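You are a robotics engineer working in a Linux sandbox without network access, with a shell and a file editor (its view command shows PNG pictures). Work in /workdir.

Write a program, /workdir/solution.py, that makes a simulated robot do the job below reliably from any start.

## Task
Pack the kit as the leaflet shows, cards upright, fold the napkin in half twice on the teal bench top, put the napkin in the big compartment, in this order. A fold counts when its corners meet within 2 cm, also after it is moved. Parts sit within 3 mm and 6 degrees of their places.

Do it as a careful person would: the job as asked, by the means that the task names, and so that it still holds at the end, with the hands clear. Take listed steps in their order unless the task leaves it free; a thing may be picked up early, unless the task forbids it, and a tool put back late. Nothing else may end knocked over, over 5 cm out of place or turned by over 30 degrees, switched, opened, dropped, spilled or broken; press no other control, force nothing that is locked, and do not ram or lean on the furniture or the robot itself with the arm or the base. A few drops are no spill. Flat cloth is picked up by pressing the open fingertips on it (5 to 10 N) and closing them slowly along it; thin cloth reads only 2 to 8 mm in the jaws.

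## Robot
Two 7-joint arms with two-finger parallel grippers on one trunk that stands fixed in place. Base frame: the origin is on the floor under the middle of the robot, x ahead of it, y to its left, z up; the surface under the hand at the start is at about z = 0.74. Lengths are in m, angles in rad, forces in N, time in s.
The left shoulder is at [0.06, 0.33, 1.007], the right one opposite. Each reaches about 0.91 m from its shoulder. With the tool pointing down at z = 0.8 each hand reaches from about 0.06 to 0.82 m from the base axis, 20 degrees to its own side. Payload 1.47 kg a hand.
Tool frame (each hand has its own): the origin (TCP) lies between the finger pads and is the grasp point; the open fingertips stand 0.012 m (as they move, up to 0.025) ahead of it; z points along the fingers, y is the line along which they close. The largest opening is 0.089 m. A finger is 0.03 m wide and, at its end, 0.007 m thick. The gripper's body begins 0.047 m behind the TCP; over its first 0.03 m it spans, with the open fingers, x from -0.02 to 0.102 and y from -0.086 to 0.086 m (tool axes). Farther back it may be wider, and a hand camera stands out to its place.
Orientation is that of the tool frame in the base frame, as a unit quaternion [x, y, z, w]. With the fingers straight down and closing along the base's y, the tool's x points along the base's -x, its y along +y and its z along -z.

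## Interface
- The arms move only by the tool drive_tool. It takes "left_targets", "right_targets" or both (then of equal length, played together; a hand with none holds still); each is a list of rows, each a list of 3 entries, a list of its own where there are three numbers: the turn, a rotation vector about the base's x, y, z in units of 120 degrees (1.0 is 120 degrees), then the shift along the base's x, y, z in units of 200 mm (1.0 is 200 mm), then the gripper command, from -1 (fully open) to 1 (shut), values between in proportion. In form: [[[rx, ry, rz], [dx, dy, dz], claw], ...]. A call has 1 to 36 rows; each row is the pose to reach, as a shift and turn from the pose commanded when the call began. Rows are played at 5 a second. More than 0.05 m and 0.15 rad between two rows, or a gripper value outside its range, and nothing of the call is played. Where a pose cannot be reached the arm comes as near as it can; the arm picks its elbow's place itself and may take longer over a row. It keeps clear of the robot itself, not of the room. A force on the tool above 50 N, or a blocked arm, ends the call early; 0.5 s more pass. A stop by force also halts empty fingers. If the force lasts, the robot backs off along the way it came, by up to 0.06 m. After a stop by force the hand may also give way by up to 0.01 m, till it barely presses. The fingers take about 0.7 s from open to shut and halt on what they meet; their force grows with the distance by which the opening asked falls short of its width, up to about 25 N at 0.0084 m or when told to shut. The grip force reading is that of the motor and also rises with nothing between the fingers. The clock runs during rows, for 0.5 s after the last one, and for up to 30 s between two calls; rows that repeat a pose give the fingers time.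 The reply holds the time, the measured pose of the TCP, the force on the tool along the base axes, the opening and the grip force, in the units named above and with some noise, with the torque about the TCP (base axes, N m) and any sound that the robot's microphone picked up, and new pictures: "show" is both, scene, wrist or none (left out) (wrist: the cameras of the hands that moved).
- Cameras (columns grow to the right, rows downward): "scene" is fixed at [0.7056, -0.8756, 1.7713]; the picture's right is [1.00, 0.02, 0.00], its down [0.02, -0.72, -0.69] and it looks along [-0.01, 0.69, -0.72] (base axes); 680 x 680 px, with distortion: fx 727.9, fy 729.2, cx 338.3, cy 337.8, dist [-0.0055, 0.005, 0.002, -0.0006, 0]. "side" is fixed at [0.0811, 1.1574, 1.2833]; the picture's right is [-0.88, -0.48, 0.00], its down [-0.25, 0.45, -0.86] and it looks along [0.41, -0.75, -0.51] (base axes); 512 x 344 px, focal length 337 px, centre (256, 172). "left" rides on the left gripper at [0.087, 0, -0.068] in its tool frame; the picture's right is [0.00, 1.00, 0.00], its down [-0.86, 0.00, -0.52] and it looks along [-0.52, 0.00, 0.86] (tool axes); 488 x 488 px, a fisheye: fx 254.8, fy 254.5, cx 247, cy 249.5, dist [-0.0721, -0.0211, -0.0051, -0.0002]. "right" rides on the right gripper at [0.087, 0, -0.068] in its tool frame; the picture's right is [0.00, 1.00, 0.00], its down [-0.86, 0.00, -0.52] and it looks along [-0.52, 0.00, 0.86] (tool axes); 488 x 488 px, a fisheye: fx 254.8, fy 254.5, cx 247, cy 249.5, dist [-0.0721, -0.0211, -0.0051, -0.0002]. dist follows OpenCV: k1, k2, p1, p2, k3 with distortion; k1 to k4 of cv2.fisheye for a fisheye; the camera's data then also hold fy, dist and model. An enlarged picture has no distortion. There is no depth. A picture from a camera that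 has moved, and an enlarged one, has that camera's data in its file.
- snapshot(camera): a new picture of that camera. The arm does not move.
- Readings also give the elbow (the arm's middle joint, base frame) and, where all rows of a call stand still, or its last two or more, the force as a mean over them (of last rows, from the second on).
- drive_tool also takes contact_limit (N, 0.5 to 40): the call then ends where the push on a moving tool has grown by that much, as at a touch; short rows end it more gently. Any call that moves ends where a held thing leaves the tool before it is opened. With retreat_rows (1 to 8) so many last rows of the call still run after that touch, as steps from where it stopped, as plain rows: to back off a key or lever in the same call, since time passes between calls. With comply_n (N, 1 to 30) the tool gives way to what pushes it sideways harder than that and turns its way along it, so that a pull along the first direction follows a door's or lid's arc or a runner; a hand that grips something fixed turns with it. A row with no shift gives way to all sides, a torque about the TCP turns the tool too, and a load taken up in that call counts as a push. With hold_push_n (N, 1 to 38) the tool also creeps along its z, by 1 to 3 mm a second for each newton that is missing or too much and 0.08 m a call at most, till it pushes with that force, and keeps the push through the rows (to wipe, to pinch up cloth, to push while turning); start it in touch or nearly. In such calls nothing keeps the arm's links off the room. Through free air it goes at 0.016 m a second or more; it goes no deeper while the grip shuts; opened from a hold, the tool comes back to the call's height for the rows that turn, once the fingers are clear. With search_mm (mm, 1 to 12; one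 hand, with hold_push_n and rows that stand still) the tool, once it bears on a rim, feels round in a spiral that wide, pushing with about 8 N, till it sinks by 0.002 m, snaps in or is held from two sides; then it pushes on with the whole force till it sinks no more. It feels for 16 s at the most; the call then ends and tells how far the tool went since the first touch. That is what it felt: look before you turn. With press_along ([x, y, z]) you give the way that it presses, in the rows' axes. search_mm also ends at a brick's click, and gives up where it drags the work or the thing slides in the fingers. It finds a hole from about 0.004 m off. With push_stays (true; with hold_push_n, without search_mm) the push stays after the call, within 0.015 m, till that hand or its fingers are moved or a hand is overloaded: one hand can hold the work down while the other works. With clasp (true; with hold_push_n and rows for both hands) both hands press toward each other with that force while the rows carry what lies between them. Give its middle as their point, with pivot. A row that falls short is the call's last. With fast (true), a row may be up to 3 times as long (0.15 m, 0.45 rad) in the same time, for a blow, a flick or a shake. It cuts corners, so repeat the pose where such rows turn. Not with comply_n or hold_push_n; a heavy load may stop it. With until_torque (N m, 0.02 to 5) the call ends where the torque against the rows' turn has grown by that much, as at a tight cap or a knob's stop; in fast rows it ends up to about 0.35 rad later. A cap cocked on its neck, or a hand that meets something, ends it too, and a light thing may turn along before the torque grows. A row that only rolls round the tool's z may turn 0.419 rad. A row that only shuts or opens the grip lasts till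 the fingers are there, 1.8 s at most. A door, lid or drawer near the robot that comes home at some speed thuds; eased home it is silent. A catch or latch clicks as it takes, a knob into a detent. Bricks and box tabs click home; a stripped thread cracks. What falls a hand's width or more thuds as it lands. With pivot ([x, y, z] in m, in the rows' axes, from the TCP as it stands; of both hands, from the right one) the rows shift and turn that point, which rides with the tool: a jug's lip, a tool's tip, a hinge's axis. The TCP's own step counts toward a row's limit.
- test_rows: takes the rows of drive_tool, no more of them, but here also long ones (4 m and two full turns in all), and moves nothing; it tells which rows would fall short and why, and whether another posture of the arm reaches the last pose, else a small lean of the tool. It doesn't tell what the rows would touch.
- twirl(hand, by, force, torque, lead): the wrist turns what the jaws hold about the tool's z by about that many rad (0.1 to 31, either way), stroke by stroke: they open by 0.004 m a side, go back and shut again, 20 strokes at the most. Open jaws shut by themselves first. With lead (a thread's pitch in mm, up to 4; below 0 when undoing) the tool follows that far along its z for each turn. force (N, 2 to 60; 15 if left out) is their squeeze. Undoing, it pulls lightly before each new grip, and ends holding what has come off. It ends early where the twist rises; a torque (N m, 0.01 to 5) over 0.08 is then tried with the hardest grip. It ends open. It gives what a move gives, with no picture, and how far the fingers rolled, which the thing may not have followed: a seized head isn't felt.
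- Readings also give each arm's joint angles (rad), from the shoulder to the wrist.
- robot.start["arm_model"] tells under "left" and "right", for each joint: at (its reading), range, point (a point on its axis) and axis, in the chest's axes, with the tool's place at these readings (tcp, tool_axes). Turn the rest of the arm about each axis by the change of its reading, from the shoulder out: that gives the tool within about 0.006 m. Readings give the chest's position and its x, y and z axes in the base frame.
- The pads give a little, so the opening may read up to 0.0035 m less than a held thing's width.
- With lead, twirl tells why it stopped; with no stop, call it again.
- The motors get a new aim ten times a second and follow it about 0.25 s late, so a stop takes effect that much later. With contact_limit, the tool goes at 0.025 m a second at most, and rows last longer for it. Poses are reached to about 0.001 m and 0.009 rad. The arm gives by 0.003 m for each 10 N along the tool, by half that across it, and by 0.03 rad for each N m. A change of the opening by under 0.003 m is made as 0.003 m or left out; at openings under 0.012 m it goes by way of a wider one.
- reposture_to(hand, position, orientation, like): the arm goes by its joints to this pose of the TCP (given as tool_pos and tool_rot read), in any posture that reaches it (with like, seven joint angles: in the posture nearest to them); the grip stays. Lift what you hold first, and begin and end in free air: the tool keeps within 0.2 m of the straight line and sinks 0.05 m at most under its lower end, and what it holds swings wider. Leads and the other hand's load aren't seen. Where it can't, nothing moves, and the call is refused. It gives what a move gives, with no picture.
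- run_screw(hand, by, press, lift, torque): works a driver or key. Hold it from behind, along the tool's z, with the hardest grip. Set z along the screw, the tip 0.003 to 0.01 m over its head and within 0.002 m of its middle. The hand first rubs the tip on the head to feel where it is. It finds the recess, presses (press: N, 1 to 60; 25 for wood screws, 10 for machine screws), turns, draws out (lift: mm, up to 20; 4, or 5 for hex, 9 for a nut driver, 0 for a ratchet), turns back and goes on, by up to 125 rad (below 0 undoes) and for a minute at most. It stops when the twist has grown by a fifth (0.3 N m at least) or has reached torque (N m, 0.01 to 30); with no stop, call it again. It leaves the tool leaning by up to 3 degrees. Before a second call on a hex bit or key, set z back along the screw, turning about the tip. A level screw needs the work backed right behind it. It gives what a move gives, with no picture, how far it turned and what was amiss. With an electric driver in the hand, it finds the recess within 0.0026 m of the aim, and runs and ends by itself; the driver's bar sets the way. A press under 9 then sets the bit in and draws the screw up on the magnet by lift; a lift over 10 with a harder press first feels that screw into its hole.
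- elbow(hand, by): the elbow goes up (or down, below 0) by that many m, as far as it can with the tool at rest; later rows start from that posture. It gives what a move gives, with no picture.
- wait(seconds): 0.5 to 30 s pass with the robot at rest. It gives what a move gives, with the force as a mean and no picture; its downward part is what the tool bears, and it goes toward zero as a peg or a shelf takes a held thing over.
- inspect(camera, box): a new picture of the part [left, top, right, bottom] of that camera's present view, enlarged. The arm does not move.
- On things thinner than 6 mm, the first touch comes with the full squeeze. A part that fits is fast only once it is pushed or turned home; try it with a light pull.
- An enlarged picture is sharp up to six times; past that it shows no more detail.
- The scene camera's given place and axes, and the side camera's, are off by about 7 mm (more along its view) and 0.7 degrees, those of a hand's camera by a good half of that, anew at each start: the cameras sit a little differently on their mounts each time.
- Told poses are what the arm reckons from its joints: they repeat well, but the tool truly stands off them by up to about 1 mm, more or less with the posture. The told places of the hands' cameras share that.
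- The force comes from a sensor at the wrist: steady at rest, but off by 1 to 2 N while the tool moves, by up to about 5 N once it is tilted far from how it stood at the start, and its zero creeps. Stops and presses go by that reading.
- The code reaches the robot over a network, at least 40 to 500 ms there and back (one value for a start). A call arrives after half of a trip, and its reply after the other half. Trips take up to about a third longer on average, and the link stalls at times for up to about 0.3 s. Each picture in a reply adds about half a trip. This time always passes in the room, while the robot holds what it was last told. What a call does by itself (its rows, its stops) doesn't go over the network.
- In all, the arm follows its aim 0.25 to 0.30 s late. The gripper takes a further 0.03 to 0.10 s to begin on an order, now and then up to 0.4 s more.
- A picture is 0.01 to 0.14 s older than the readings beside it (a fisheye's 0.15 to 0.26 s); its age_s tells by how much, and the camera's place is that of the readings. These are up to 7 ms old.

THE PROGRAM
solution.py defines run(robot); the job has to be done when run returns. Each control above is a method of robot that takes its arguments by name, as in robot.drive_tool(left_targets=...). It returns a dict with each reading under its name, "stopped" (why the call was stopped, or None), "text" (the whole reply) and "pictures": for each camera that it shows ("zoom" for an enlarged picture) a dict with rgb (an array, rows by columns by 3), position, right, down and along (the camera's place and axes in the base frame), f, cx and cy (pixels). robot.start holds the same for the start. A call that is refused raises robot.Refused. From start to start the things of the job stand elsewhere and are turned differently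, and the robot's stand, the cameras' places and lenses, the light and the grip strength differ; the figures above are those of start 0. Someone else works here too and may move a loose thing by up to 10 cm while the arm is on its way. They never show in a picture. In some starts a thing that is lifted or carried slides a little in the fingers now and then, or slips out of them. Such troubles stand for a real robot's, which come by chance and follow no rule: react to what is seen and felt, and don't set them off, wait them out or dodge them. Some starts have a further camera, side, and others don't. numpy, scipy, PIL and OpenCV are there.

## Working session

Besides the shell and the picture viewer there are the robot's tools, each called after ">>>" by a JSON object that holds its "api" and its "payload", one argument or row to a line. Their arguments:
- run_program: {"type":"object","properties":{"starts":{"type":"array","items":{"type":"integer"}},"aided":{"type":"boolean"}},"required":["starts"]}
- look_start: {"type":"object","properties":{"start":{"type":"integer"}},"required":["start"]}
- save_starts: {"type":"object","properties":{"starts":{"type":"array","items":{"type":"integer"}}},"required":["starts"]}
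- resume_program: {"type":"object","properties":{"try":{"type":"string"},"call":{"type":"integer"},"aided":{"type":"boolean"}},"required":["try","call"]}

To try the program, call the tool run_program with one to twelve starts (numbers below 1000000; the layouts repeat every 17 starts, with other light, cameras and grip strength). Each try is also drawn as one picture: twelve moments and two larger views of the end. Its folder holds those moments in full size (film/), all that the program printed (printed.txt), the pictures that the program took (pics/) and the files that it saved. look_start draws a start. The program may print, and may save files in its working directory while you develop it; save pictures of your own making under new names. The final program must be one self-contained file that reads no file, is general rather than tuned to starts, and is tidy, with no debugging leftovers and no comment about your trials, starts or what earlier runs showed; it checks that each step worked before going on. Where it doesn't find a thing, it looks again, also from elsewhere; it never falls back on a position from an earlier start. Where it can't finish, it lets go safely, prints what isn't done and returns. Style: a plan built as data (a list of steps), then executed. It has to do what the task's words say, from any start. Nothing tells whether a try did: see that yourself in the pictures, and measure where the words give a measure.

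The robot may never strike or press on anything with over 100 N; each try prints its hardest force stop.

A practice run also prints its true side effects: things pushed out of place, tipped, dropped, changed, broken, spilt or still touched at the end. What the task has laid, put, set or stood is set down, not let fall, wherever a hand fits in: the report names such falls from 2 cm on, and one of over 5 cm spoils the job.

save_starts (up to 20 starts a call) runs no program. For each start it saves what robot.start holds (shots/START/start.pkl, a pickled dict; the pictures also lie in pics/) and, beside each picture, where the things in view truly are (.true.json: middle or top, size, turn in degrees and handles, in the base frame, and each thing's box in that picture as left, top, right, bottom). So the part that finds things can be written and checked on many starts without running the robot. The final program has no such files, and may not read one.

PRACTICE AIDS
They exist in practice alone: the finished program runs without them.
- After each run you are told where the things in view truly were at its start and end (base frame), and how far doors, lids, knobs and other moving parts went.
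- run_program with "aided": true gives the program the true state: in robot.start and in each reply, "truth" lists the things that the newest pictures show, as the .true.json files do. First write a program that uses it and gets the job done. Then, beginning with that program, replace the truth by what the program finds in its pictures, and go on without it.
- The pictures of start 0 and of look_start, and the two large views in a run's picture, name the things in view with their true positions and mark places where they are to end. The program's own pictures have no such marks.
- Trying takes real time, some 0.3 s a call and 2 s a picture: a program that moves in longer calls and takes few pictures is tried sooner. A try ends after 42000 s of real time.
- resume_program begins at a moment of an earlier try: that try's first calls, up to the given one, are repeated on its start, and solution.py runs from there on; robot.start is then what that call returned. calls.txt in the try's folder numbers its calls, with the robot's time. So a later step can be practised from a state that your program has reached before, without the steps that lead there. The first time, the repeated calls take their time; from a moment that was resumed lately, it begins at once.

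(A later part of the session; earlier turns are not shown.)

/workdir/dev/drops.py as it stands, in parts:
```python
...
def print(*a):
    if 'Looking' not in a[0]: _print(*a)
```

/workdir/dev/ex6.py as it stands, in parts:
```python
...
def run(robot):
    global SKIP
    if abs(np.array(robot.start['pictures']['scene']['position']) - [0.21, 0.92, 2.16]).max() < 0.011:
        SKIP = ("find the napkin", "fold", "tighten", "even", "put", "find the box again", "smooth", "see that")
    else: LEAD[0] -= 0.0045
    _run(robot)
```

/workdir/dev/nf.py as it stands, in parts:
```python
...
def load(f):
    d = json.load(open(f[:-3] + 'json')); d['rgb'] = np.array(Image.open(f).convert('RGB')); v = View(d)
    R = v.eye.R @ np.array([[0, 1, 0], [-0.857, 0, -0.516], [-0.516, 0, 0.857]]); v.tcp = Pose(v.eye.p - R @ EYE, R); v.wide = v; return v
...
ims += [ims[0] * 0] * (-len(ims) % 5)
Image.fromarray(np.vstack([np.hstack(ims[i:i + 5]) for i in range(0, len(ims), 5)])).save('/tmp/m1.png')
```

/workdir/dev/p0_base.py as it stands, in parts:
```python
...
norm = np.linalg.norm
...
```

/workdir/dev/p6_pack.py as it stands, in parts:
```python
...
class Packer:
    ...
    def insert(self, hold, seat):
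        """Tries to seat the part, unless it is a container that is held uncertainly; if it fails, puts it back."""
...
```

>>> {"api": "run_program", "payload": {
  "starts": [177,178,179,180]
}}

```text
start 177: the program ran to its end; ended at 941 s after 607 calls; force stops 0; side effects: none; picture: runs/125_start177/film.png
truly, at the start (base frame, m): gift box middle [0.615, -0.036, 0.758], turned -93.0 degrees; dill seed jar middle [0.425, -0.27, 0.773], turned 75.0 degrees; mustard seed jar middle [0.622, -0.28, 0.773], turned -47.0 degrees; chilli flake jar middle [0.569, -0.386, 0.773], turned -154.0 degrees; peppercorn jar middle [0.343, -0.272, 0.773], turned -38.0 degrees; garlic bulb middle [0.344, -0.366, 0.766], turned 99.0 degrees; salt pot middle [0.73, -0.449, 0.769], turned -83.0 degrees; vinegar bottle middle [0.682, -0.278, 0.793], turned -2.0 degrees; wooden tamper middle [0.843, -0.338, 0.785], turned 63.0 degrees; box divider middle [0.632, -0.208, 0.767], turned -4.0 degrees; gift card middle [0.802, -0.219, 0.773], turned -4.0 degrees; kit price ticket middle [0.739, -0.362, 0.769], turned -92.0 degrees; napkin middle [0.626, 0.312, 0.742], its own corners [[0.454, 0.445, 0.741], [0.493, 0.142, 0.741], [0.799, 0.175, 0.741], [0.758, 0.488, 0.741]], 93% lying open; teal bench top top [0.613, 0.09, 0.74], turned -90.0 degrees; big compartment top [0.559, -0.033, 0.746], turned -93.0 degrees; divider rack middle [0.687, -0.212, 0.748], turned -4.0 degrees
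truly, at the end (base frame, m): gift box middle [0.615, -0.036, 0.758], turned -93.0 degrees; dill seed jar middle [0.708, 0.04, 0.779], turned 112.0 degrees; mustard seed jar middle [0.705, -0.013, 0.779], turned -30.0 degrees; chilli flake jar middle [0.702, -0.066, 0.779], turned -97.0 degrees; peppercorn jar middle [0.699, -0.12, 0.779], turned -51.0 degrees; garlic bulb middle [0.763, 0.036, 0.772], turned 169.0 degrees; salt pot middle [0.76, -0.016, 0.775], turned -46.0 degrees; vinegar bottle middle [0.758, -0.07, 0.799], turned 15.0 degrees; wooden tamper middle [0.754, -0.122, 0.791], turned 90.0 degrees; box divider middle [0.669, -0.038, 0.769], turned 87.0 degrees; gift card middle [0.446, 0.011, 0.773], turned 87.0 degrees; kit price ticket middle [0.439, -0.084, 0.769], turned -93.0 degrees; napkin middle [0.547, -0.031, 0.751], its own corners [[0.476, 0.048, 0.747], [0.482, 0.043, 0.749], [0.474, 0.037, 0.749], [0.476, 0.043, 0.747]], 24% lying open; teal bench top top [0.613, 0.09, 0.74], turned -90.0 degrees; big compartment top [0.559, -0.033, 0.746], turned -93.0 degrees; cup tread middle [0.488, -0.81, 0.746], turned -90.0 degrees
The kit is packed, and the napkin lies folded in the big compartment.

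start 178: the program ran to its end; ended at 955 s after 619 calls; force stops 0; side effects: none; picture: runs/125_start178/film.png
truly, at the start (base frame, m): gift box middle [0.64, -0.07, 0.758], turned -89.0 degrees; dill seed jar middle [0.586, -0.343, 0.773], turned -137.0 degrees; mustard seed jar middle [0.695, -0.336, 0.773], turned -77.0 degrees; chilli flake jar middle [0.517, -0.428, 0.773], turned 149.0 degrees; peppercorn jar middle [0.58, -0.509, 0.773], turned 19.0 degrees; garlic bulb middle [0.849, -0.426, 0.766], turned -35.0 degrees; salt pot middle [0.871, -0.324, 0.769], turned -84.0 degrees; vinegar bottle middle [0.4, -0.348, 0.793], turned -82.0 degrees; wooden tamper middle [0.448, -0.475, 0.785], turned 58.0 degrees; box divider middle [0.522, -0.263, 0.767], turned -5.0 degrees; gift card middle [0.691, -0.277, 0.773], turned -5.0 degrees; kit price ticket middle [0.741, -0.407, 0.769], turned -68.0 degrees; napkin middle [0.591, 0.266, 0.742], its own corners [[0.431, 0.414, 0.741], [0.444, 0.108, 0.741], [0.751, 0.115, 0.741], [0.738, 0.429, 0.741]], 93% lying open; teal bench top top [0.613, 0.04, 0.74], turned -90.0 degrees; big compartment top [0.584, -0.071, 0.746], turned -89.0 degrees; divider rack middle [0.577, -0.268, 0.748], turned -5.0 degrees
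truly, at the end (base frame, m): gift box middle [0.64, -0.07, 0.758], turned -89.0 degrees; dill seed jar middle [0.727, 0.011, 0.779], turned -116.0 degrees; mustard seed jar middle [0.729, -0.042, 0.779], turned -67.0 degrees; chilli flake jar middle [0.73, -0.095, 0.779], turned 179.0 degrees; peppercorn jar middle [0.73, -0.148, 0.779], turned 50.0 degrees; garlic bulb middle [0.782, 0.011, 0.772], turned -26.0 degrees; salt pot middle [0.784, -0.042, 0.775], turned -63.0 degrees; vinegar bottle middle [0.786, -0.095, 0.799], turned -11.0 degrees; wooden tamper middle [0.785, -0.147, 0.791], turned 89.0 degrees; box divider middle [0.696, -0.069, 0.769], turned 91.0 degrees; gift card middle [0.466, -0.037, 0.773], turned 91.0 degrees; kit price ticket middle [0.468, -0.131, 0.769], turned -89.0 degrees; napkin middle [0.574, -0.065, 0.75], its own corners [[0.508, 0.014, 0.747], [0.495, 0.007, 0.749], [0.506, 0.016, 0.748], [0.507, 0.011, 0.747]], 24% lying open; teal bench top top [0.613, 0.04, 0.74], turned -90.0 degrees; big compartment top [0.584, -0.071, 0.746], turned -89.0 degrees; cup tread middle [0.488, -0.86, 0.746], turned -90.0 degrees
The kit is packed, and the napkin lies folded in the big compartment.

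start 179: the program ran to its end; ended at 1080 s after 612 calls; force stops 0; side effects: none; picture: runs/125_start179/film.png
truly, at the start (base frame, m): gift box middle [0.628, -0.052, 0.758], turned -91.0 degrees; dill seed jar middle [0.62, -0.397, 0.773], turned 153.0 degrees; mustard seed jar middle [0.483, -0.329, 0.773], turned -65.0 degrees; chilli flake jar middle [0.695, -0.274, 0.773], turned 47.0 degrees; peppercorn jar middle [0.513, -0.44, 0.773], turned -20.0 degrees; garlic bulb middle [0.69, -0.454, 0.766], turned 136.0 degrees; salt pot middle [0.575, -0.311, 0.769], turned 104.0 degrees; vinegar bottle middle [0.815, -0.398, 0.793], turned 61.0 degrees; wooden tamper middle [0.672, -0.348, 0.785], turned 90.0 degrees; box divider middle [0.573, -0.215, 0.767], turned 0.0 degrees; gift card middle [0.743, -0.214, 0.773], turned 0.0 degrees; kit price ticket middle [0.861, -0.306, 0.769], turned -97.0 degrees; napkin middle [0.583, 0.301, 0.742], its own corners [[0.415, 0.439, 0.741], [0.446, 0.134, 0.741], [0.752, 0.159, 0.741], [0.72, 0.473, 0.741]], 92% lying open; teal bench top top [0.613, 0.09, 0.74], turned -90.0 degrees; big compartment top [0.572, -0.052, 0.746], turned -91.0 degrees; cup tread middle [0.488, -0.81, 0.746], turned -90.0 degrees
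truly, at the end (base frame, m): gift box middle [0.629, -0.053, 0.758], turned -91.0 degrees; dill seed jar middle [0.719, 0.026, 0.779], turned -167.0 degrees; mustard seed jar middle [0.717, -0.028, 0.779], turned -57.0 degrees; chilli flake jar middle [0.717, -0.081, 0.779], turned 57.0 degrees; peppercorn jar middle [0.717, -0.135, 0.779], turned 9.0 degrees; garlic bulb middle [0.774, 0.024, 0.772], turned 108.0 degrees; salt pot middle [0.774, -0.029, 0.775], turned 82.0 degrees; vinegar bottle middle [0.773, -0.082, 0.799], turned 90.0 degrees; wooden tamper middle [0.772, -0.134, 0.791], turned 118.0 degrees; box divider middle [0.684, -0.055, 0.769], turned 89.0 degrees; gift card middle [0.456, -0.015, 0.773], turned 89.0 degrees; kit price ticket middle [0.456, -0.109, 0.769], turned -91.0 degrees; napkin middle [0.566, -0.049, 0.753], its own corners [[0.501, 0.031, 0.747], [0.499, 0.027, 0.75], [0.511, 0.032, 0.749], [0.5, 0.03, 0.747]], 23% lying open; teal bench top top [0.613, 0.09, 0.74], turned -90.0 degrees; big compartment top [0.573, -0.053, 0.746], turned -91.0 degrees; cup tread middle [0.488, -0.81, 0.746], turned -90.0 degrees
The kit is packed, and the napkin lies folded in the big compartment.

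start 180: the program ran to its end; ended at 1438 s after 775 calls; force stops 0; side effects: none; picture: runs/125_start180/film.png
truly, at the start (base frame, m): gift box middle [0.581, -0.028, 0.758], turned -92.0 degrees; dill seed jar middle [0.396, -0.299, 0.773], turned -117.0 degrees; mustard seed jar middle [0.856, -0.261, 0.773], turned -14.0 degrees; chilli flake jar middle [0.62, -0.314, 0.773], turned -172.0 degrees; peppercorn jar middle [0.504, -0.462, 0.773], turned 13.0 degrees; garlic bulb middle [0.366, -0.386, 0.766], turned 112.0 degrees; salt pot middle [0.938, -0.289, 0.769], turned 136.0 degrees; vinegar bottle middle [0.519, -0.307, 0.793], turned 26.0 degrees; wooden tamper middle [0.593, -0.395, 0.785], turned 179.0 degrees; box divider middle [0.584, -0.208, 0.767], turned 2.0 degrees; gift card middle [0.754, -0.201, 0.773], turned 2.0 degrees; kit price ticket middle [0.703, -0.38, 0.769], turned -73.0 degrees; napkin middle [0.604, 0.291, 0.742], its own corners [[0.468, 0.461, 0.741], [0.435, 0.157, 0.741], [0.739, 0.117, 0.741], [0.774, 0.43, 0.741]], 92% lying open; teal bench top top [0.613, 0.09, 0.74], turned -90.0 degrees; big compartment top [0.526, -0.025, 0.746], turned -92.0 degrees; cup tread middle [0.488, -0.81, 0.746], turned -90.0 degrees
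truly, at the end (base frame, m): gift box middle [0.58, -0.029, 0.758], turned -92.0 degrees; dill seed jar middle [0.672, 0.049, 0.779], turned -79.0 degrees; mustard seed jar middle [0.67, -0.005, 0.779], turned 4.0 degrees; chilli flake jar middle [0.668, -0.057, 0.779], turned -144.0 degrees; peppercorn jar middle [0.666, -0.111, 0.779], turned 51.0 degrees; garlic bulb middle [0.727, 0.046, 0.772], turned 177.0 degrees; salt pot middle [0.726, -0.007, 0.775], turned 114.0 degrees; vinegar bottle middle [0.724, -0.06, 0.799], turned 44.0 degrees; wooden tamper middle [0.722, -0.112, 0.791], turned -144.0 degrees; box divider middle [0.635, -0.031, 0.769], turned 88.0 degrees; gift card middle [0.407, 0.014, 0.773], turned 88.0 degrees; kit price ticket middle [0.403, -0.079, 0.769], turned -92.0 degrees; napkin middle [0.512, -0.026, 0.751], its own corners [[0.429, 0.034, 0.747], [0.427, 0.036, 0.748], [0.438, 0.047, 0.747], [0.429, 0.032, 0.748]], 24% lying open; teal bench top top [0.613, 0.09, 0.74], turned -90.0 degrees; big compartment top [0.524, -0.027, 0.746], turned -92.0 degrees; cup tread middle [0.488, -0.81, 0.746], turned -90.0 degrees
Looking again: the price ticket slipped out of the fingers.
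The kit is packed, and the napkin lies folded in the big compartment.
```

```bash
cd /workdir && grep -n -E "^(PARTS|KIT|CATALOG|[A-Z_]+ = )" solution.py | sed -n 1,80p | cut -c1-170; grep -n -E "Round\(|Card\(|Kind\(" solution.py | cut -c1-170 | head -20; awk 'NF>4' runs/123_start175/calls.txt | head; ls runs/123_start175/pics | wc -l
```

```text
13:HANDS = ('left', 'right')
14:BENCH = 0.74
15:MM = 0.001
16:UP = np.array([0.0, 0.0, 1.0])
17:EYE = np.array([0.087, 0.0, -0.068])      # the hand camera in the tool frame
18:GAZE = np.array([-0.516, 0.0, 0.857])     # its line of sight
19:OPEN = 0.0887
20:CRUISE = BENCH + 0.2                      # the TCP's least height on its way
643:GREEN = ((0.0, 0.2), (-0.8, -0.38), (-0.1, 0.7))
644:YELLOW = ((0.38, 0.55), (-1.1, -0.55), (0.2, 0.8))
645:RED = ((0.85, 1.5), (-0.42, -0.12), (-0.35, 0.3))
646:BLACK = ((0.28, 0.4), (-0.05, 0.03), (-0.95, -0.25))
647:WHITE = ((0.22, 0.34), (-0.03, 0.04), (0.7, 1.1))
648:IVORY = ((0.27, 0.37), (-0.14, -0.07), (0.0, 0.9))
649:WOOD = ((0.4, 0.53), (-0.3, -0.19), (-0.15, 0.7))
650:GOLD = ((0.42, 0.58), (-0.92, -0.62), (-0.55, 0.35))
651:AMBER = ((0.56, 0.9), (-0.6, -0.14), (-0.8, 0.05))
652:FOREST = ((-0.16, 0.08), (-0.23, -0.14), (-0.95, 0.1))
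653:PAPER = ((0.22, 0.37), (-0.14, 0.04), (0.0, 1.1))
654:WALNUT = ((0.4, 0.56), (-0.18, -0.07), (-0.8, -0.15))
655:DILL = ((-0.02, 0.15), (-0.65, -0.24), (-0.8, 0.3))
656:MUSTARD = ((0.36, 0.53), (-0.85, -0.42), (-0.6, 0.6))
657:CHILLI = ((0.7, 1.25), (-0.25, 0.0), (-1.0, 0.35))
658:PEPPER = ((0.18, 0.35), (-0.03, 0.05), (-1.2, -0.2))
659:BLUE = ((-0.05, 0.2), (0.18, 0.5), (-1.0, 0.3))
660:LABEL = ((0.24, 0.36), (-0.12, 0.0), (0.05, 1.0))
661:SLATE = ((0.24, 0.4), (-0.04, 0.08), (-1.1, 0.15))
662:MALT = ((0.64, 0.9), (-0.3, -0.04), (-1.1, 0.1))
667:HOLES = ([(BACK_ROW, (1.5 - k) * PITCH, r) for k, r in enumerate((0.021, 0.021, 0.019, 0.0175))]
669:SLOT_LINE = -0.1729
670:SLOTS = ((0.0359, 0.0916, 0.004), (-0.0577, 0.0495, 0.005))     # middle, length, width
671:GUIDE_LINE = 0.0555
672:BAY = np.array([-0.055, 0.0, FLOOR])                            # the middle of the big compartment
674:BOX_PATCHES = [(0.03, (*WOOD[:2], (-1.0, 0.9)), (0.346, 0.236))]
694:BOX_ROWS = box_rows()
1100:BOX_CLOUD = box_cloud()
1102:HAND_LUMPS = MM * np.array([[[-23, 0, -77], [23, 50, -47]], [[-31, 0, -110], [31, 56, -77]],
1225:SURVEYS = (((0.36, -0.27, 0, 10), (0.52, -0.36, 0, 17), (0.64, -0.2, 0, 23), (0.79, -0.3, 0, 31)),
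1691:CHECK = 0.023                                # from one red stripe to the next
1842:WIDE = 0.087                                 # the opening for gathering the most cloth
1843:LEAD = np.array([-0.0051, -0.0032])          # each hand's offset from the strip's middle, as laying shifts the halves
1845:LANDING = ((-0.09, 0.128, 0), (-0.09, 0.07, 25), (-0.009, 0.022, 15), (0.018, 0.008, 0))
792:class Round(Part):
939:        return Round(name, hole, [(15, 0), (15, 48), (13, 53), (14.4, 54.5), (14.4, 65), (13.6, 66)], [29, 39.6],
945:        Round('garlic bulb', 0, [(15, 0), (18, 5.5), (19.3, 9), (19.5, 19.5), (17, 27.5), (10, 36), (4, 42), (3, 52)],
947:        Round('salt pot', 1, [(20, 0), (20, 56.5), (19, 58)], [25, 41.8, 50],
949:        Round('vinegar bottle', 2, [(18, 0), (18, 66), (14, 77), (8.2, 85), (7.7, 96), (9, 97), (9, 107)], [29, 55],
952:        Round('tamper', 3, [(16.5, 0), (16.5, 31.5), (9, 42), (8.4, 69), (11, 83), (6, 90)], [],
200
```

View /workdir/runs/125_start180/film.png

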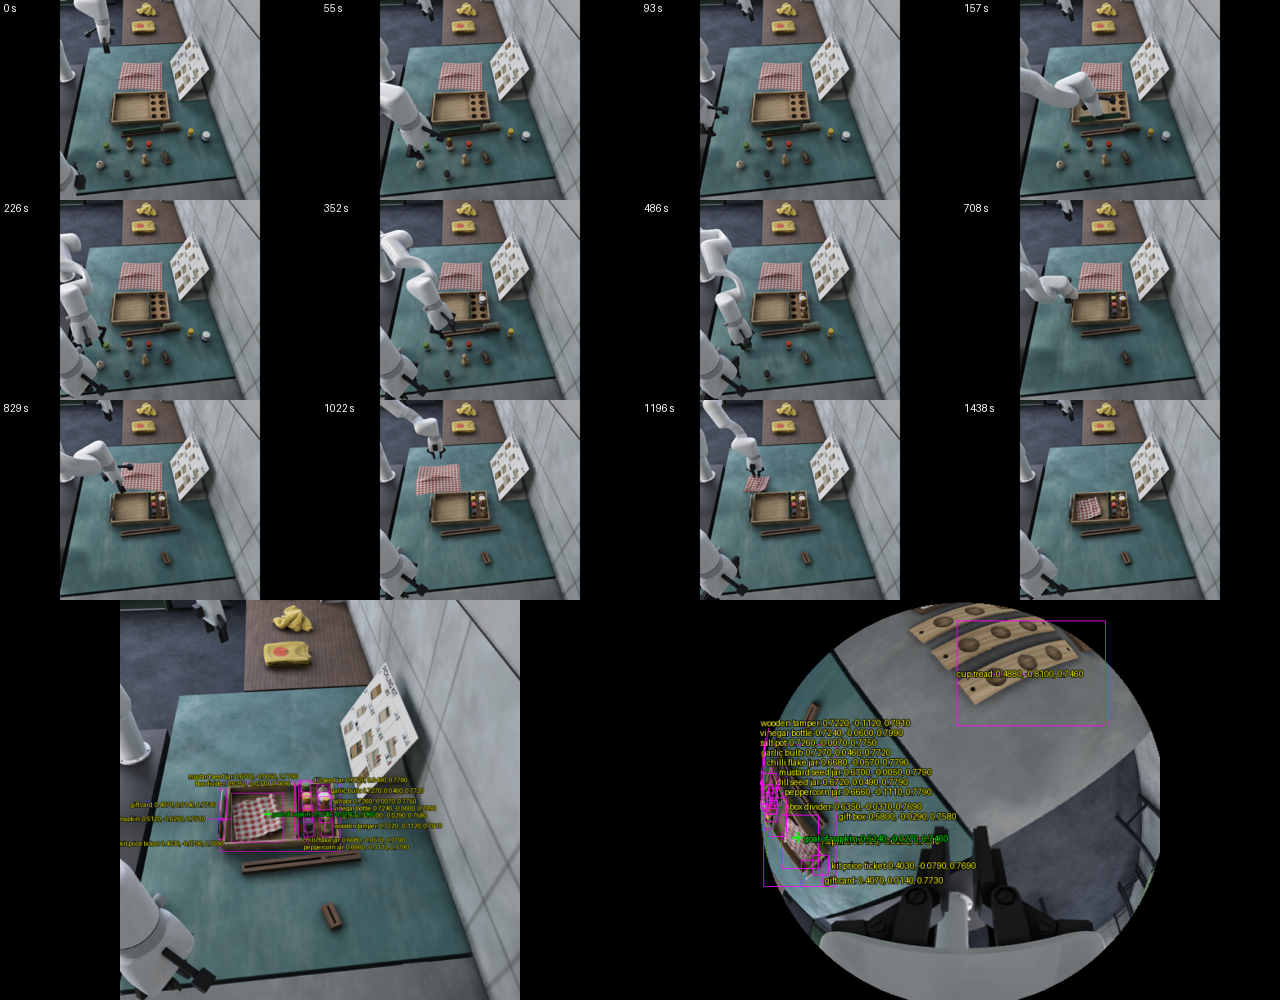

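```bash
cd /workdir && sed -n 664,672p solution.py && cat > /tmp/chk.py <<'E'
import sys; sys.path.insert(0,'/workdir/bak')
import numpy as np, final_122 as S
from itertools import combinations
D={177:((.615,-.036,-93),[(.763,.036),(.76,-.016),(.758,-.07),(.754,-.122),(.708,.04),(.705,-.013),(.702,-.066),(.699,-.12),(.669,-.038),(.446,.011),(.439,-.084)],[[0.476,0.048,0.747],[0.482,0.043,0.749],[0.474,0.037,0.749],[0.476,0.043,0.747]]),
178:((.64,-.07,-89),[(.782,.011),(.784,-.042),(.786,-.095),(.785,-.147),(.727,.011),(.729,-.042),(.73,-.095),(.73,-.148),(.696,-.069),(.466,-.037),(.468,-.131)],[[0.508,0.014,0.747],[0.495,0.007,0.749],[0.506,0.016,0.748],[0.507,0.011,0.747]]),
179:((.629,-.053,-91),[(.774,.024),(.774,-.029),(.773,-.082),(.772,-.134),(.719,.026),(.717,-.028),(.717,-.081),(.717,-.135),(.684,-.055),(.456,-.015),(.456,-.109)],[[0.501,0.031,0.747],[0.499,0.027,0.75],[0.511,0.032,0.749],[0.5,0.03,0.747]]),
180:((.58,-.029,-92),[(.727,.046),(.726,-.007),(.724,-.06),(.722,-.112),(.672,.049),(.67,-.005),(.668,-.057),(.666,-.111),(.635,-.031),(.407,.014),(.403,-.079)],[[0.429,0.034,0.747],[0.427,0.036,0.748],[0.438,0.047,0.747],[0.429,0.032,0.748]])}
G=np.array([h[:2] for h in S.HOLES]+[(S.GUIDE_LINE,0)]+[(S.SLOT_LINE,s[0]) for s in S.SLOTS])
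for k,(b,p,c) in D.items():
    a=np.radians(b[2]+90);R=np.array([[np.cos(a),-np.sin(a)],[np.sin(a),np.cos(a)]])
    e=np.linalg.norm((np.array(p)-b[:2])@R-G,axis=1)*1e3
    print(k,e.round(1),'corners',round(max(np.linalg.norm(np.subtract(u,v)) for u,v in combinations(c,2))*1e3,1))
E
python3 /tmp/chk.py
cat > solution.py <<'E'
def run(robot):
    s = robot.start
    print(s.get('stopped'), s['right_tool_pos'], s['right_contact_force'], s['right_gripper_width'], s['left_tool_pos'], s['left_gripper_width'])
E
```

```text
# The box's frame: x runs toward the holes, y to the left, and z starts on the bench.
FLOOR, TRAY, RIM, LEDGE = 0.006, 0.0222, 0.036, 0.0175
BACK_ROW, FRONT_ROW, PITCH = 0.1442, 0.0883, 0.053
HOLES = ([(BACK_ROW, (1.5 - k) * PITCH, r) for k, r in enumerate((0.021, 0.021, 0.019, 0.0175))]
         + [(FRONT_ROW, (1.5 - k) * PITCH, 0.016) for k in range(4)])
SLOT_LINE = -0.1729
SLOTS = ((0.0359, 0.0916, 0.004), (-0.0577, 0.0495, 0.005))     # middle, length, width
GUIDE_LINE = 0.0555
BAY = np.array([-0.055, 0.0, FLOOR])                            # the middle of the big compartment
177 [0.2 1.2 0.4 1.3 1.4 1.2 1.1 0.  1.7 2.8 0.7] corners 11.4
178 [1.3 1.1 1.7 0.6 0.1 1.2 1.3 0.3 0.5 0.5 0.3] corners 14.9
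179 [0.6 0.4 0.3 1.  1.1 0.8 0.2 1.5 1.1 1.2 1.6] corners 13.0
180 [0.6 1.1 1.  1.6 1.9 1.  1.7 0.8 0.5 1.8 2.7] corners 17.5
```

>>> {"api": "resume_program", "payload": {
  "try": "123_start175",
  "call": 283
}}

```text
start 175: the program ran to its end; ended at 506 s after 0 calls; force stops 0; side effects: none; picture: runs/126_start175/film.png
truly, at the start (base frame, m): gift box middle [0.574, -0.039, 0.758], turned -84.0 degrees; dill seed jar middle [0.405, -0.261, 0.773], turned 38.0 degrees; mustard seed jar middle [0.468, -0.295, 0.773], turned 16.0 degrees; chilli flake jar middle [0.883, -0.318, 0.773], turned -31.0 degrees; peppercorn jar middle [0.678, -0.428, 0.773], turned 133.0 degrees; garlic bulb middle [0.609, -0.289, 0.766], turned -140.0 degrees; salt pot middle [0.714, -0.364, 0.769], turned -67.0 degrees; vinegar bottle middle [0.514, -0.371, 0.793], turned 132.0 degrees; wooden tamper middle [0.534, -0.297, 0.785], turned -97.0 degrees; box divider middle [0.569, -0.213, 0.767], turned 2.0 degrees; gift card middle [0.739, -0.208, 0.773], turned 2.0 degrees; kit price ticket middle [0.818, -0.291, 0.769], turned -69.0 degrees; napkin middle [0.607, 0.343, 0.742], its own corners [[0.428, 0.467, 0.741], [0.483, 0.167, 0.741], [0.787, 0.216, 0.741], [0.729, 0.525, 0.741]], 92% lying open; teal bench top top [0.613, 0.09, 0.74], turned -90.0 degrees; big compartment top [0.518, -0.044, 0.746], turned -84.0 degrees; divider rack middle [0.624, -0.212, 0.748], turned 2.0 degrees
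truly, at the end (base frame, m): gift box middle [0.575, -0.038, 0.758], turned -84.0 degrees; dill seed jar middle [0.654, 0.05, 0.779], turned 75.0 degrees; mustard seed jar middle [0.468, -0.295, 0.773], turned 16.0 degrees; chilli flake jar middle [0.883, -0.318, 0.773], turned -31.0 degrees; peppercorn jar middle [0.678, -0.428, 0.773], turned 133.0 degrees; garlic bulb middle [0.711, 0.055, 0.772], turned -153.0 degrees; salt pot middle [0.716, 0.004, 0.775], turned -51.0 degrees; vinegar bottle middle [0.721, -0.049, 0.799], turned 168.0 degrees; wooden tamper middle [0.726, -0.102, 0.791], turned -52.0 degrees; box divider middle [0.63, -0.033, 0.769], turned 96.0 degrees; gift card middle [0.739, -0.208, 0.773], turned 2.0 degrees; kit price ticket middle [0.818, -0.291, 0.769], turned -69.0 degrees; napkin middle [0.607, 0.343, 0.742], its own corners [[0.428, 0.467, 0.741], [0.483, 0.167, 0.741], [0.787, 0.216, 0.741], [0.729, 0.525, 0.741]], 92% lying open; teal bench top top [0.613, 0.09, 0.74], turned -90.0 degrees; big compartment top [0.519, -0.044, 0.746], turned -84.0 degrees; divider rack middle [0.624, -0.212, 0.748], turned 2.0 degrees
None [0.4002, -0.5996, 1.0505] [1.0, 0.2, -0.9] 0.0887 [0.4676, -0.2948, 0.9405] 0.0673
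```

```bash
cd /workdir && cp solution.py /tmp/probe.py && cp bak/final_122.py solution.py
```

```text
(no output)
```

```bash
cd /workdir && ls runs/123_start175/film; python3 - <<'E'
import cv2,glob,numpy as np,json
fs=sorted(glob.glob('runs/123_start175/film/*.png'))
ims=[cv2.imread(f) for f in fs]
print([i.shape for i in ims][:14])
t=[cv2.putText(cv2.resize(i[250:480,130:430],None,fx=1.35,fy=1.35),f.split('/')[-1],(4,14),0,.5,(0,255,255)) for i,f in zip(ims,fs) if i.shape[0]==680][:12]
cv2.imwrite('/tmp/m1.png',np.vstack([np.hstack(t[k:k+4]) for k in (0,4,8)]))
for f in sorted(glob.glob('runs/123_start175/pics/*.json'))[85:]:
    d=json.load(open(f)); print(f.split('/')[-1][:-5],np.round(d['position'],2).tolist(),end=' | ')
E
echo; grep -v drive_tool runs/123_start175/calls.txt | awk '$1>283{printf "%s:%s:%s ",$1,$2,substr($4,1,3)}'; tail -1 runs/123_start175/calls.txt
```

```text
00_0s.png
01_42s.png
02_80s.png
03_137s.png
04_194s.png
05_270s.png
06_379s.png
07_521s.png
08_715s.png
09_836s.png
10_981s.png
11_1109s.png
[(400, 640, 3), (400, 640, 3), (400, 640, 3), (400, 640, 3), (400, 640, 3), (400, 640, 3), (400, 640, 3), (400, 640, 3), (400, 640, 3), (400, 640, 3), (400, 640, 3), (400, 640, 3)]

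285:508.3:ins 289:515.5:ins 295:524.5:ins 296:525.1:ins 301:535.0:ins 305:543.7:rep 318:565.9:ins 322:573.1:ins 328:582.5:ins 329:583.1:ins 334:594.5:ins 340:605.9:ins 344:613.2:ins 350:622.4:ins 351:623.0:ins 357:634.7:ins 363:643.6:ins 368:649.9:ins 377:669.7:rep 380:673.0:ins 404:715.3:ins 408:723.3:ins 416:735.1:ins 417:735.7:ins 425:754.8:ins 448:794.6:sna 454:802.5:sna 463:817.9:sna 476:843.1:sna 500:891.1:sna 509:907.9:rep 516:922.6:sna 522:936.2:sna 524:938.8:sna 526:941.5:sna 531:951.4:sna 533:954.1:sna 535:956.7:sna 553:995.9:sna 554:996.7:ins 555:997.2:ins 560:1004.3:sna 573:1028.0:sna 602:1097.1:sna 603:1097.9:ins 604:1098.5:ins 605:1099.1:ins 611 1109.0 s drive_toolTraceback (most recent call last):
  File "<stdin>", line 6, in <module>
    return _nx.concatenate(arrs, 1, dtype=dtype, casting=casting)
           ~~~~~~~~~~~~~~~^^^^^^^^^^^^^^^^^^^^^^^^^^^^^^^^^^^^^^^
ValueError: need at least one array to concatenate
```

View /tmp/m1.png

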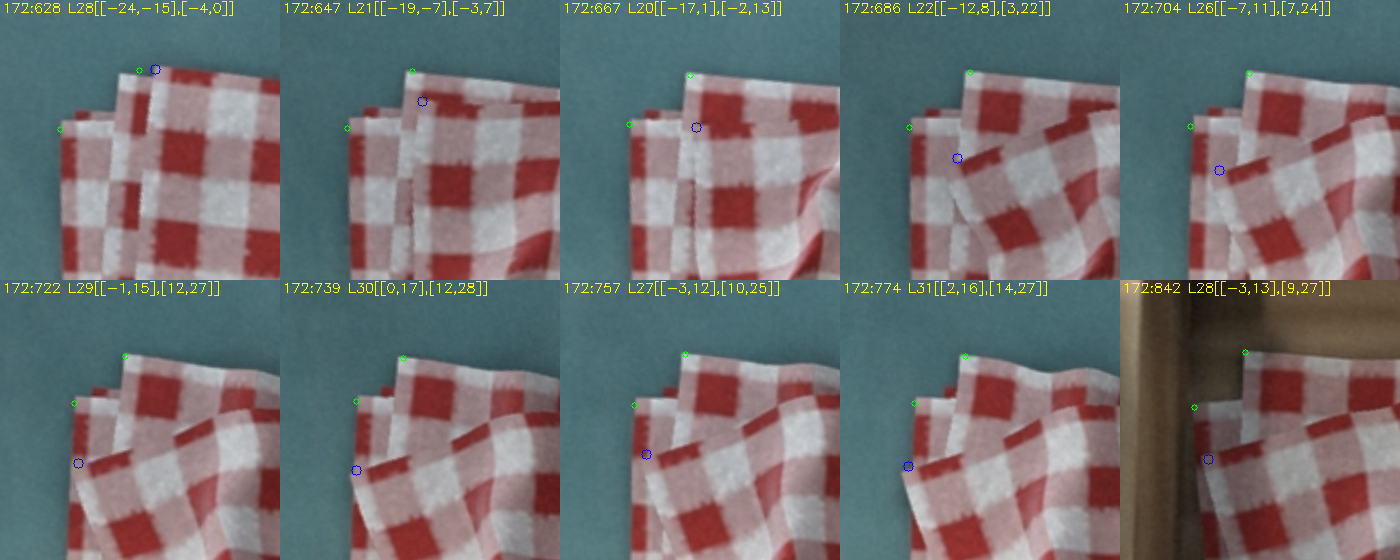

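```bash
cd /workdir && python3 - <<'E'
import cv2,glob,numpy as np
fs=sorted(glob.glob('runs/123_start175/film/*.png'))[6:]
t=[cv2.putText(cv2.resize(cv2.imread(f)[110:310,140:400],None,fx=2,fy=2),f.split('/')[-1],(4,14),0,.5,(0,255,255)) for f in fs]
cv2.imwrite('/tmp/m2.png',np.vstack([np.hstack(t[k:k+3]) for k in (0,3)]))
E
awk '$1>=368{printf "%s:%.1f%s ",$1,$2-p,($4=="drive_tool"?"":"("substr($4,1,3)")")} {p=$2}' runs/123_start175/calls.txt; echo; grep -n "def stow" -A22 solution.py
```

```text
368:0.3(ins) 369:2.9 370:3.3 371:1.5 372:1.5 373:1.5 374:2.5 375:2.6 376:1.5 377:2.5(rep) 378:1.7 379:1.3 380:0.3(ins) 381:4.6 382:1.3 383:1.3 384:1.3 385:2.1 386:1.5 387:1.9 388:1.5 389:1.7 390:2.2 391:1.1 392:1.5 393:1.6 394:2.0 395:1.5 396:1.5 397:2.4 398:1.5 399:1.9 400:1.7 401:1.9 402:1.9 403:2.1 404:0.3(ins) 405:2.3 406:3.4 407:2.0 408:0.3(ins) 409:1.8 410:1.6 411:1.7 412:1.7 413:1.7 414:1.7 415:1.3 416:0.3(ins) 417:0.6(ins) 418:3.5 419:1.9 420:2.9 421:2.9 422:2.9 423:2.9 424:1.7 425:0.4(ins) 426:2.2 427:2.0 428:1.6 429:3.7 430:2.4 431:1.1 432:1.5 433:1.7 434:1.9 435:1.5 436:1.5 437:1.5 438:2.0 439:2.0 440:1.9 441:1.9 442:1.2 443:1.8 444:1.1 445:1.6 446:1.7 447:1.7 448:0.3(sna) 449:2.0 450:1.1 451:1.2 452:1.4 453:1.8 454:0.4(sna) 455:1.9 456:4.4 457:1.4 458:1.5 459:1.7 460:1.2 461:1.3 462:1.7 463:0.3(sna) 464:2.1 465:1.1 466:2.5 467:2.5 468:1.9 469:1.7 470:1.3 471:2.1 472:2.7 473:2.1 474:2.1 475:2.8 476:0.3(sna) 477:1.9 478:4.1 479:1.5 480:1.5 481:1.5 482:1.6 483:1.4 484:1.5 485:5.4 486:4.3 487:2.3 488:1.5 489:1.3 490:2.1 491:2.1 492:2.1 493:2.1 494:1.1 495:1.7 496:1.3 497:1.8 498:1.8 499:1.8 500:0.3(sna) 501:1.6 502:1.1 503:2.9 504:2.9 505:1.9 506:1.7 507:1.1 508:1.1 509:2.5(rep) 510:1.3 511:2.3 512:2.2 513:2.9 514:3.0 515:2.7 516:0.3(sna) 517:2.5 518:5.3 519:1.6 520:1.8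 521:2.1 522:0.3(sna) 523:2.3 524:0.3(sna) 525:2.3 526:0.4(sna) 527:4.3 528:1.5 529:1.7 530:2.1 531:0.3(sna) 532:2.4 533:0.3(sna) 534:2.3 535:0.3(sna) 536:4.5 537:1.5 538:5.2 539:4.6 540:1.4 541:1.5 542:1.4 543:2.1 544:2.1 545:2.1 546:2.1 547:1.1 548:1.2 549:1.3 550:2.6 551:2.5 552:1.6 553:0.4(sna) 554:0.8(ins) 555:0.5(ins) 556:1.3 557:2.0 558:2.0 559:1.5 560:0.3(sna) 561:1.8 562:1.1 563:2.3 564:2.5 565:1.9 566:1.3 567:1.1 568:2.1 569:1.9 570:2.8 571:1.9 572:2.7 573:0.3(sna) 574:2.3 575:5.1 576:1.5 577:1.2 578:2.7 579:1.5 580:5.5 581:1.5 582:8.1 583:2.7 584:1.9 585:5.1 586:2.3 587:1.9 588:1.4 589:3.3 590:1.5 591:1.4 592:1.7 593:1.7 594:1.7 595:1.7 596:1.2 597:1.9 598:1.2 599:2.5 600:2.5 601:1.8 602:0.3(sna) 603:0.8(ins) 604:0.6(ins) 605:0.6(ins) 606:1.3 607:1.9 608:1.8 609:2.0 610:1.8 611:1.1 
2122:    def stow(self):
2123-        """Lifts the napkin by a tall pleat, stands that in the box, and spreads it."""
2124-        self.confirm(0, (0.5, 0.5))
2125-        rig, box = self.rig, self.packer.box
2126-        shares = 1 - (0.04 + WIDE / 2) / self.cloth.sides(np.pi / 2)[1, ::-1, None]
2127-        self.touch_down(self.spots_across(*self.cloth.line(np.pi / 2, shares, 0.02)), WIDE, 4)
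2128-        way = -pair_frame(rig).R[:, 1]
2129-        poses = {hand: hand.pose + ((0.078 - WIDE) / 2 * way + (fingertip(0.078) - fingertip(WIDE)) * UP)
2130-                 for hand in rig.hands}
2131-        gather(rig.hands, WIDE, 0.018, 12, way)
2132-        rig.move({hand: [hand.pose + 0.015 * UP] for hand in poses})
2133-        open_toward(rig, way, 0.078)
2134-        rig.move({hand: [pose + 0.015 * UP, pose] for hand, pose in poses.items()})
2135-        gather(rig.hands, 0.078, 0, 7, way)
2136-        frame = pair_frame(rig)
2137-        landing = [box @ Pose([x, 0, FLOOR + z], turn([0, rad(lean), 0]) @ turn([0, 0, np.pi / 2]))
2138-                   for x, z, lean in LANDING]
2139-        grips = {hand: frame.inv() @ hand.pose for hand in rig.hands}
2140-        carry_cloth(rig, grips, frame, [frame.at_height(landing[0].p[2]), *landing], 0.018)
2141-        open_toward(rig, -box.R[:, 0], 0.018)
2142-        stroke(rig.hands, 0.018, 0.085, 3, -box.R[:, 0])
2143-        self.level = FLOOR
2144-
```

View /tmp/m2.png

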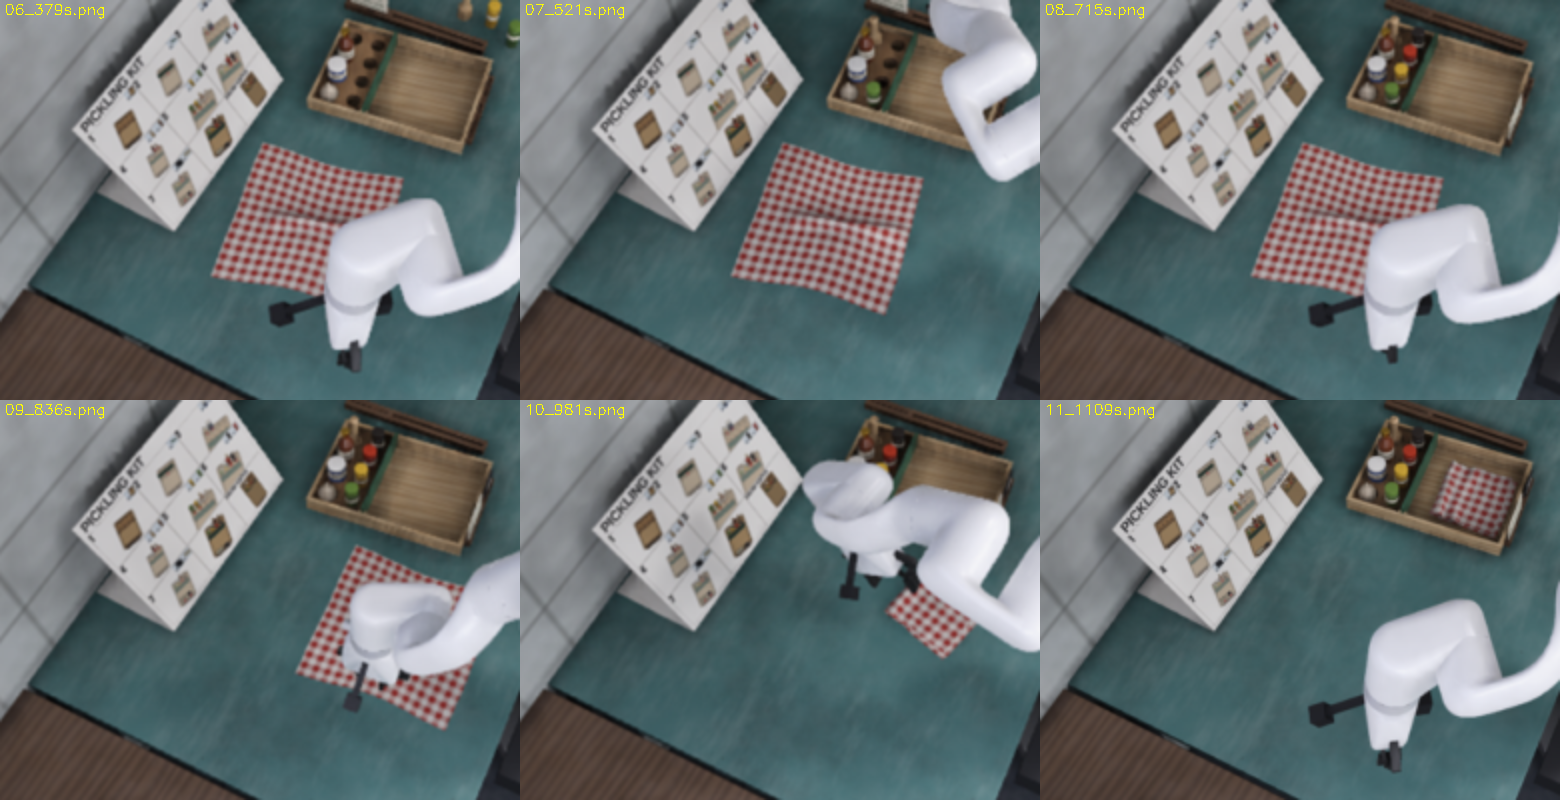

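```bash
cd /workdir && python3 - <<'E'
import cv2,glob,numpy as np,json
fs=sorted(glob.glob('runs/123_start175/film/*.png'))
g=[cv2.resize(cv2.imread(f).astype(np.float32)[150:190,285:330],None,fx=8,fy=8,interpolation=cv2.INTER_CUBIC) for f in fs]
T=g[0][88:190,40:170]
for f,i in zip(fs,g):
    r=cv2.matchTemplate(i,T,cv2.TM_CCOEFF_NORMED);_,m,_,l=cv2.minMaxLoc(r);print(f[-12:],round(m,2),(l[0]-40)/8,(l[1]-88)/8)
for f in sorted(glob.glob('runs/123_start175/pics/*.json'))[50:]:
    d=json.load(open(f)); print(f.split('/')[-1][:-5],np.round(d['position'],2).tolist(),end=' | ')
E
echo; awk '$1>=284&&$1<368{printf "%s:%.1f%s ",$1,$2-p,($4=="drive_tool"?"":"("substr($4,1,3)")")} {p=$2}' runs/123_start175/calls.txt; echo; grep -n "stopped" solution.py
```

```text
lm/00_0s.png 1.0 0.0 0.0
m/01_42s.png 0.97 0.0 0.125
m/02_80s.png 0.98 0.0 0.0
/03_137s.png 0.98 0.0 0.0
/04_194s.png 0.98 -0.375 0.125
/05_270s.png 0.97 -0.5 0.0
/06_379s.png 0.97 -0.375 0.125
/07_521s.png 0.97 -0.375 0.125
/08_715s.png 0.97 -0.75 0.25
/09_836s.png 0.96 -0.75 0.0
/10_981s.png 0.69 -5.0 16.25
11_1109s.png 0.98 -0.625 0.125
284_zoom [0.75, -0.07, 1.05] | 299_zoom [0.44, -0.31, 0.95] | 304_zoom [0.43, -0.31, 0.89] | 310_zoom [0.71, 0.03, 0.98] | 311_zoom [0.71, 0.03, 0.98] | 320_zoom [0.71, 0.03, 0.96] | 326_zoom [0.49, -0.34, 0.96] | 330_zoom [0.49, -0.34, 0.9] | 337_zoom [0.69, -0.04, 0.99] | 338_zoom [0.69, -0.04, 0.99] | 343_zoom [0.7, -0.04, 0.96] | 361_zoom [0.92, -0.32, 0.97] | 365_zoom [0.91, -0.32, 0.91] | 372_zoom [0.68, -0.03, 1.04] | 373_zoom [0.68, -0.03, 1.04] | 378_zoom [0.68, -0.03, 0.97] | 384_zoom [0.73, -0.44, 0.95] | 389_zoom [0.74, -0.44, 0.89] | 395_zoom [0.73, -0.09, 1.0] | 396_zoom [0.73, -0.09, 1.0] | 402_zoom [0.73, -0.09, 0.96] | 408_zoom [0.8, -0.33, 1.04] | 414_zoom [0.79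, -0.21, 0.96] | 426_zoom [0.39, 0.03, 1.01] | 452_zoom [0.88, -0.26, 0.95] | 456_zoom [0.88, -0.27, 0.89] | 464_zoom [0.47, -0.1, 0.97] | 465_zoom [0.47, -0.1, 0.97] | 474_zoom [0.47, -0.1, 0.89] | 498_left [0.55, 0.32, 1.14] | 504_left [0.56, 0.34, 0.9] | 513_left [0.44, 0.28, 1.14] | 527_left [0.43, 0.51, 0.91] | 552_left [0.43, 0.34, 1.08] | 568_left [0.32, 0.52, 0.9] | 575_left [0.36, 0.45, 0.84] | 577_left [0.36, 0.45, 0.84] | 579_left [0.36, 0.45, 0.84] | 584_left [0.36, 0.45, 0.84] | 586_left [0.36, 0.45, 0.84] | 588_left [0.36, 0.45, 0.84] | 607_left [0.46, 0.21, 1.02] | 608_zoom [0.46, 0.21, 1.02] | 609_zoom [0.46, 0.21, 1.02] | 614_left [0.66, -0.06, 1.18] | 627_left [0.49, 0.43, 0.9] | 658_left [0.52, -0.04, 1.02] | 659_zoom [0.52, -0.04, 1.02] | 660_zoom [0.52, -0.04, 1.02] | 661_zoom [0.52, -0.04, 1.02] | 
284:2.1 285:0.4(ins) 286:2.1 287:3.3 288:1.5 289:0.3(ins) 290:1.7 291:1.5 292:2.1 293:2.1 294:1.3 295:0.3(ins) 296:0.6(ins) 297:3.6 298:2.5 299:1.5 300:2.0 301:0.3(ins) 302:3.2 303:1.9 304:1.3 305:2.3(rep) 306:1.6 307:1.9 308:1.8 309:2.1 310:1.1 311:1.7 312:1.1 313:1.7 314:1.8 315:1.6 316:2.5 317:2.9 318:0.4(ins) 319:1.9 320:3.4 321:1.5 322:0.4(ins) 323:1.7 324:1.7 325:2.2 326:2.1 327:1.3 328:0.4(ins) 329:0.6(ins) 330:5.2 331:2.5 332:1.5 333:1.9 334:0.3(ins) 335:3.4 336:1.2 337:2.1 338:2.2 339:2.1 340:0.4(ins) 341:2.1 342:3.3 343:1.6 344:0.3(ins) 345:1.7 346:1.7 347:2.0 348:2.2 349:1.3 350:0.3(ins) 351:0.6(ins) 352:4.3 353:1.3 354:2.4 355:1.5 356:1.9 357:0.3(ins) 358:2.2 359:1.3 360:1.7 361:1.7 362:1.7 363:0.3(ins) 364:1.3 365:1.5 366:1.3 367:1.9 
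307:                stopped = self.move(pose, pace=pace)
308:                if self.wound and 'left the tool' not in (stopped or ''):
309:                    stopped = self.unwind(pose)
310:                if stopped and 'out of reach' not in stopped:
311:                    return stopped
312:        return stopped
403:            if reply['stopped'] or short:
404:                return reply['stopped'] or 'out of reach: ' + short[0]
1254:    def keep(self, stopped):
1255:        """Passes on why a move stopped, unless the part is gone."""
1256:        if 'left the tool' in (stopped or '') or self.hand.width < 0.5 * self.width:
1258:        return stopped
1266:            stopped = self.move(goal + (height - 0.0015 * k) * UP, pace=0.015, hold=1, contact_limit=4)
1267:            if stopped or abs(self.place(self.part.sole) - goal(self.part.sole))[:, :2].max() < 0.0005:
1427:        stopped = hand.move(grip + 0.03 * take.back, grip + -further * take.back, pace=0.02, contact_limit=4)
1428:        if not stopped or hand.pose.gap(grip)[0] < 0.002 + further:
1942:    stopped = rig.carry(grips, between(start, frames, pace))
1943:    if stopped or any(hand.width < 0.001 for hand in grips):
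1944:        raise Trouble(f'the napkin cannot be carried: {stopped or "it slipped"}')
```

```bash
cd /workdir && cp /tmp/probe.py solution.py
```

```text
(no output)
```

>>> {"api": "resume_program", "payload": {
  "try": "123_start175",
  "call": 353
}}

```text
start 175: the program ran to its end; ended at 629 s after 0 calls; force stops 0; side effects: pk corns is still touched; picture: runs/127_start175/film.png
truly, at the start (base frame, m): gift box middle [0.574, -0.039, 0.758], turned -84.0 degrees; dill seed jar middle [0.405, -0.261, 0.773], turned 38.0 degrees; mustard seed jar middle [0.468, -0.295, 0.773], turned 16.0 degrees; chilli flake jar middle [0.883, -0.318, 0.773], turned -31.0 degrees; peppercorn jar middle [0.678, -0.428, 0.773], turned 133.0 degrees; garlic bulb middle [0.609, -0.289, 0.766], turned -140.0 degrees; salt pot middle [0.714, -0.364, 0.769], turned -67.0 degrees; vinegar bottle middle [0.514, -0.371, 0.793], turned 132.0 degrees; wooden tamper middle [0.534, -0.297, 0.785], turned -97.0 degrees; box divider middle [0.569, -0.213, 0.767], turned 2.0 degrees; gift card middle [0.739, -0.208, 0.773], turned 2.0 degrees; kit price ticket middle [0.818, -0.291, 0.769], turned -69.0 degrees; napkin middle [0.607, 0.343, 0.742], its own corners [[0.428, 0.467, 0.741], [0.483, 0.167, 0.741], [0.787, 0.216, 0.741], [0.729, 0.525, 0.741]], 92% lying open; teal bench top top [0.613, 0.09, 0.74], turned -90.0 degrees; big compartment top [0.518, -0.044, 0.746], turned -84.0 degrees; divider rack middle [0.624, -0.212, 0.748], turned 2.0 degrees
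truly, at the end (base frame, m): gift box middle [0.575, -0.038, 0.758], turned -84.0 degrees; dill seed jar middle [0.654, 0.05, 0.779], turned 75.0 degrees; mustard seed jar middle [0.66, -0.003, 0.779], turned 32.0 degrees; chilli flake jar middle [0.666, -0.055, 0.779], turned 34.0 degrees; peppercorn jar middle [0.671, -0.109, 0.805], turned 153.0 degrees; garlic bulb middle [0.711, 0.055, 0.772], turned -153.0 degrees; salt pot middle [0.716, 0.004, 0.775], turned -51.0 degrees; vinegar bottle middle [0.721, -0.049, 0.799], turned 168.0 degrees; wooden tamper middle [0.726, -0.102, 0.791], turned -52.0 degrees; box divider middle [0.63, -0.033, 0.769], turned 96.0 degrees; gift card middle [0.739, -0.208, 0.773], turned 2.0 degrees; kit price ticket middle [0.818, -0.291, 0.769], turned -69.0 degrees; napkin middle [0.607, 0.343, 0.742], its own corners [[0.428, 0.467, 0.741], [0.483, 0.167, 0.741], [0.787, 0.216, 0.741], [0.729, 0.525, 0.741]], 92% lying open; teal bench top top [0.613, 0.09, 0.74], turned -90.0 degrees; big compartment top [0.519, -0.044, 0.746], turned -84.0 degrees; divider rack middle [0.624, -0.212, 0.748], turned 2.0 degrees
None [0.6712, -0.1084, 0.832] [0.6, 0.0, -1.4] 0.0295 [0.4002, 0.5996, 1.0499] 0.0335
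```

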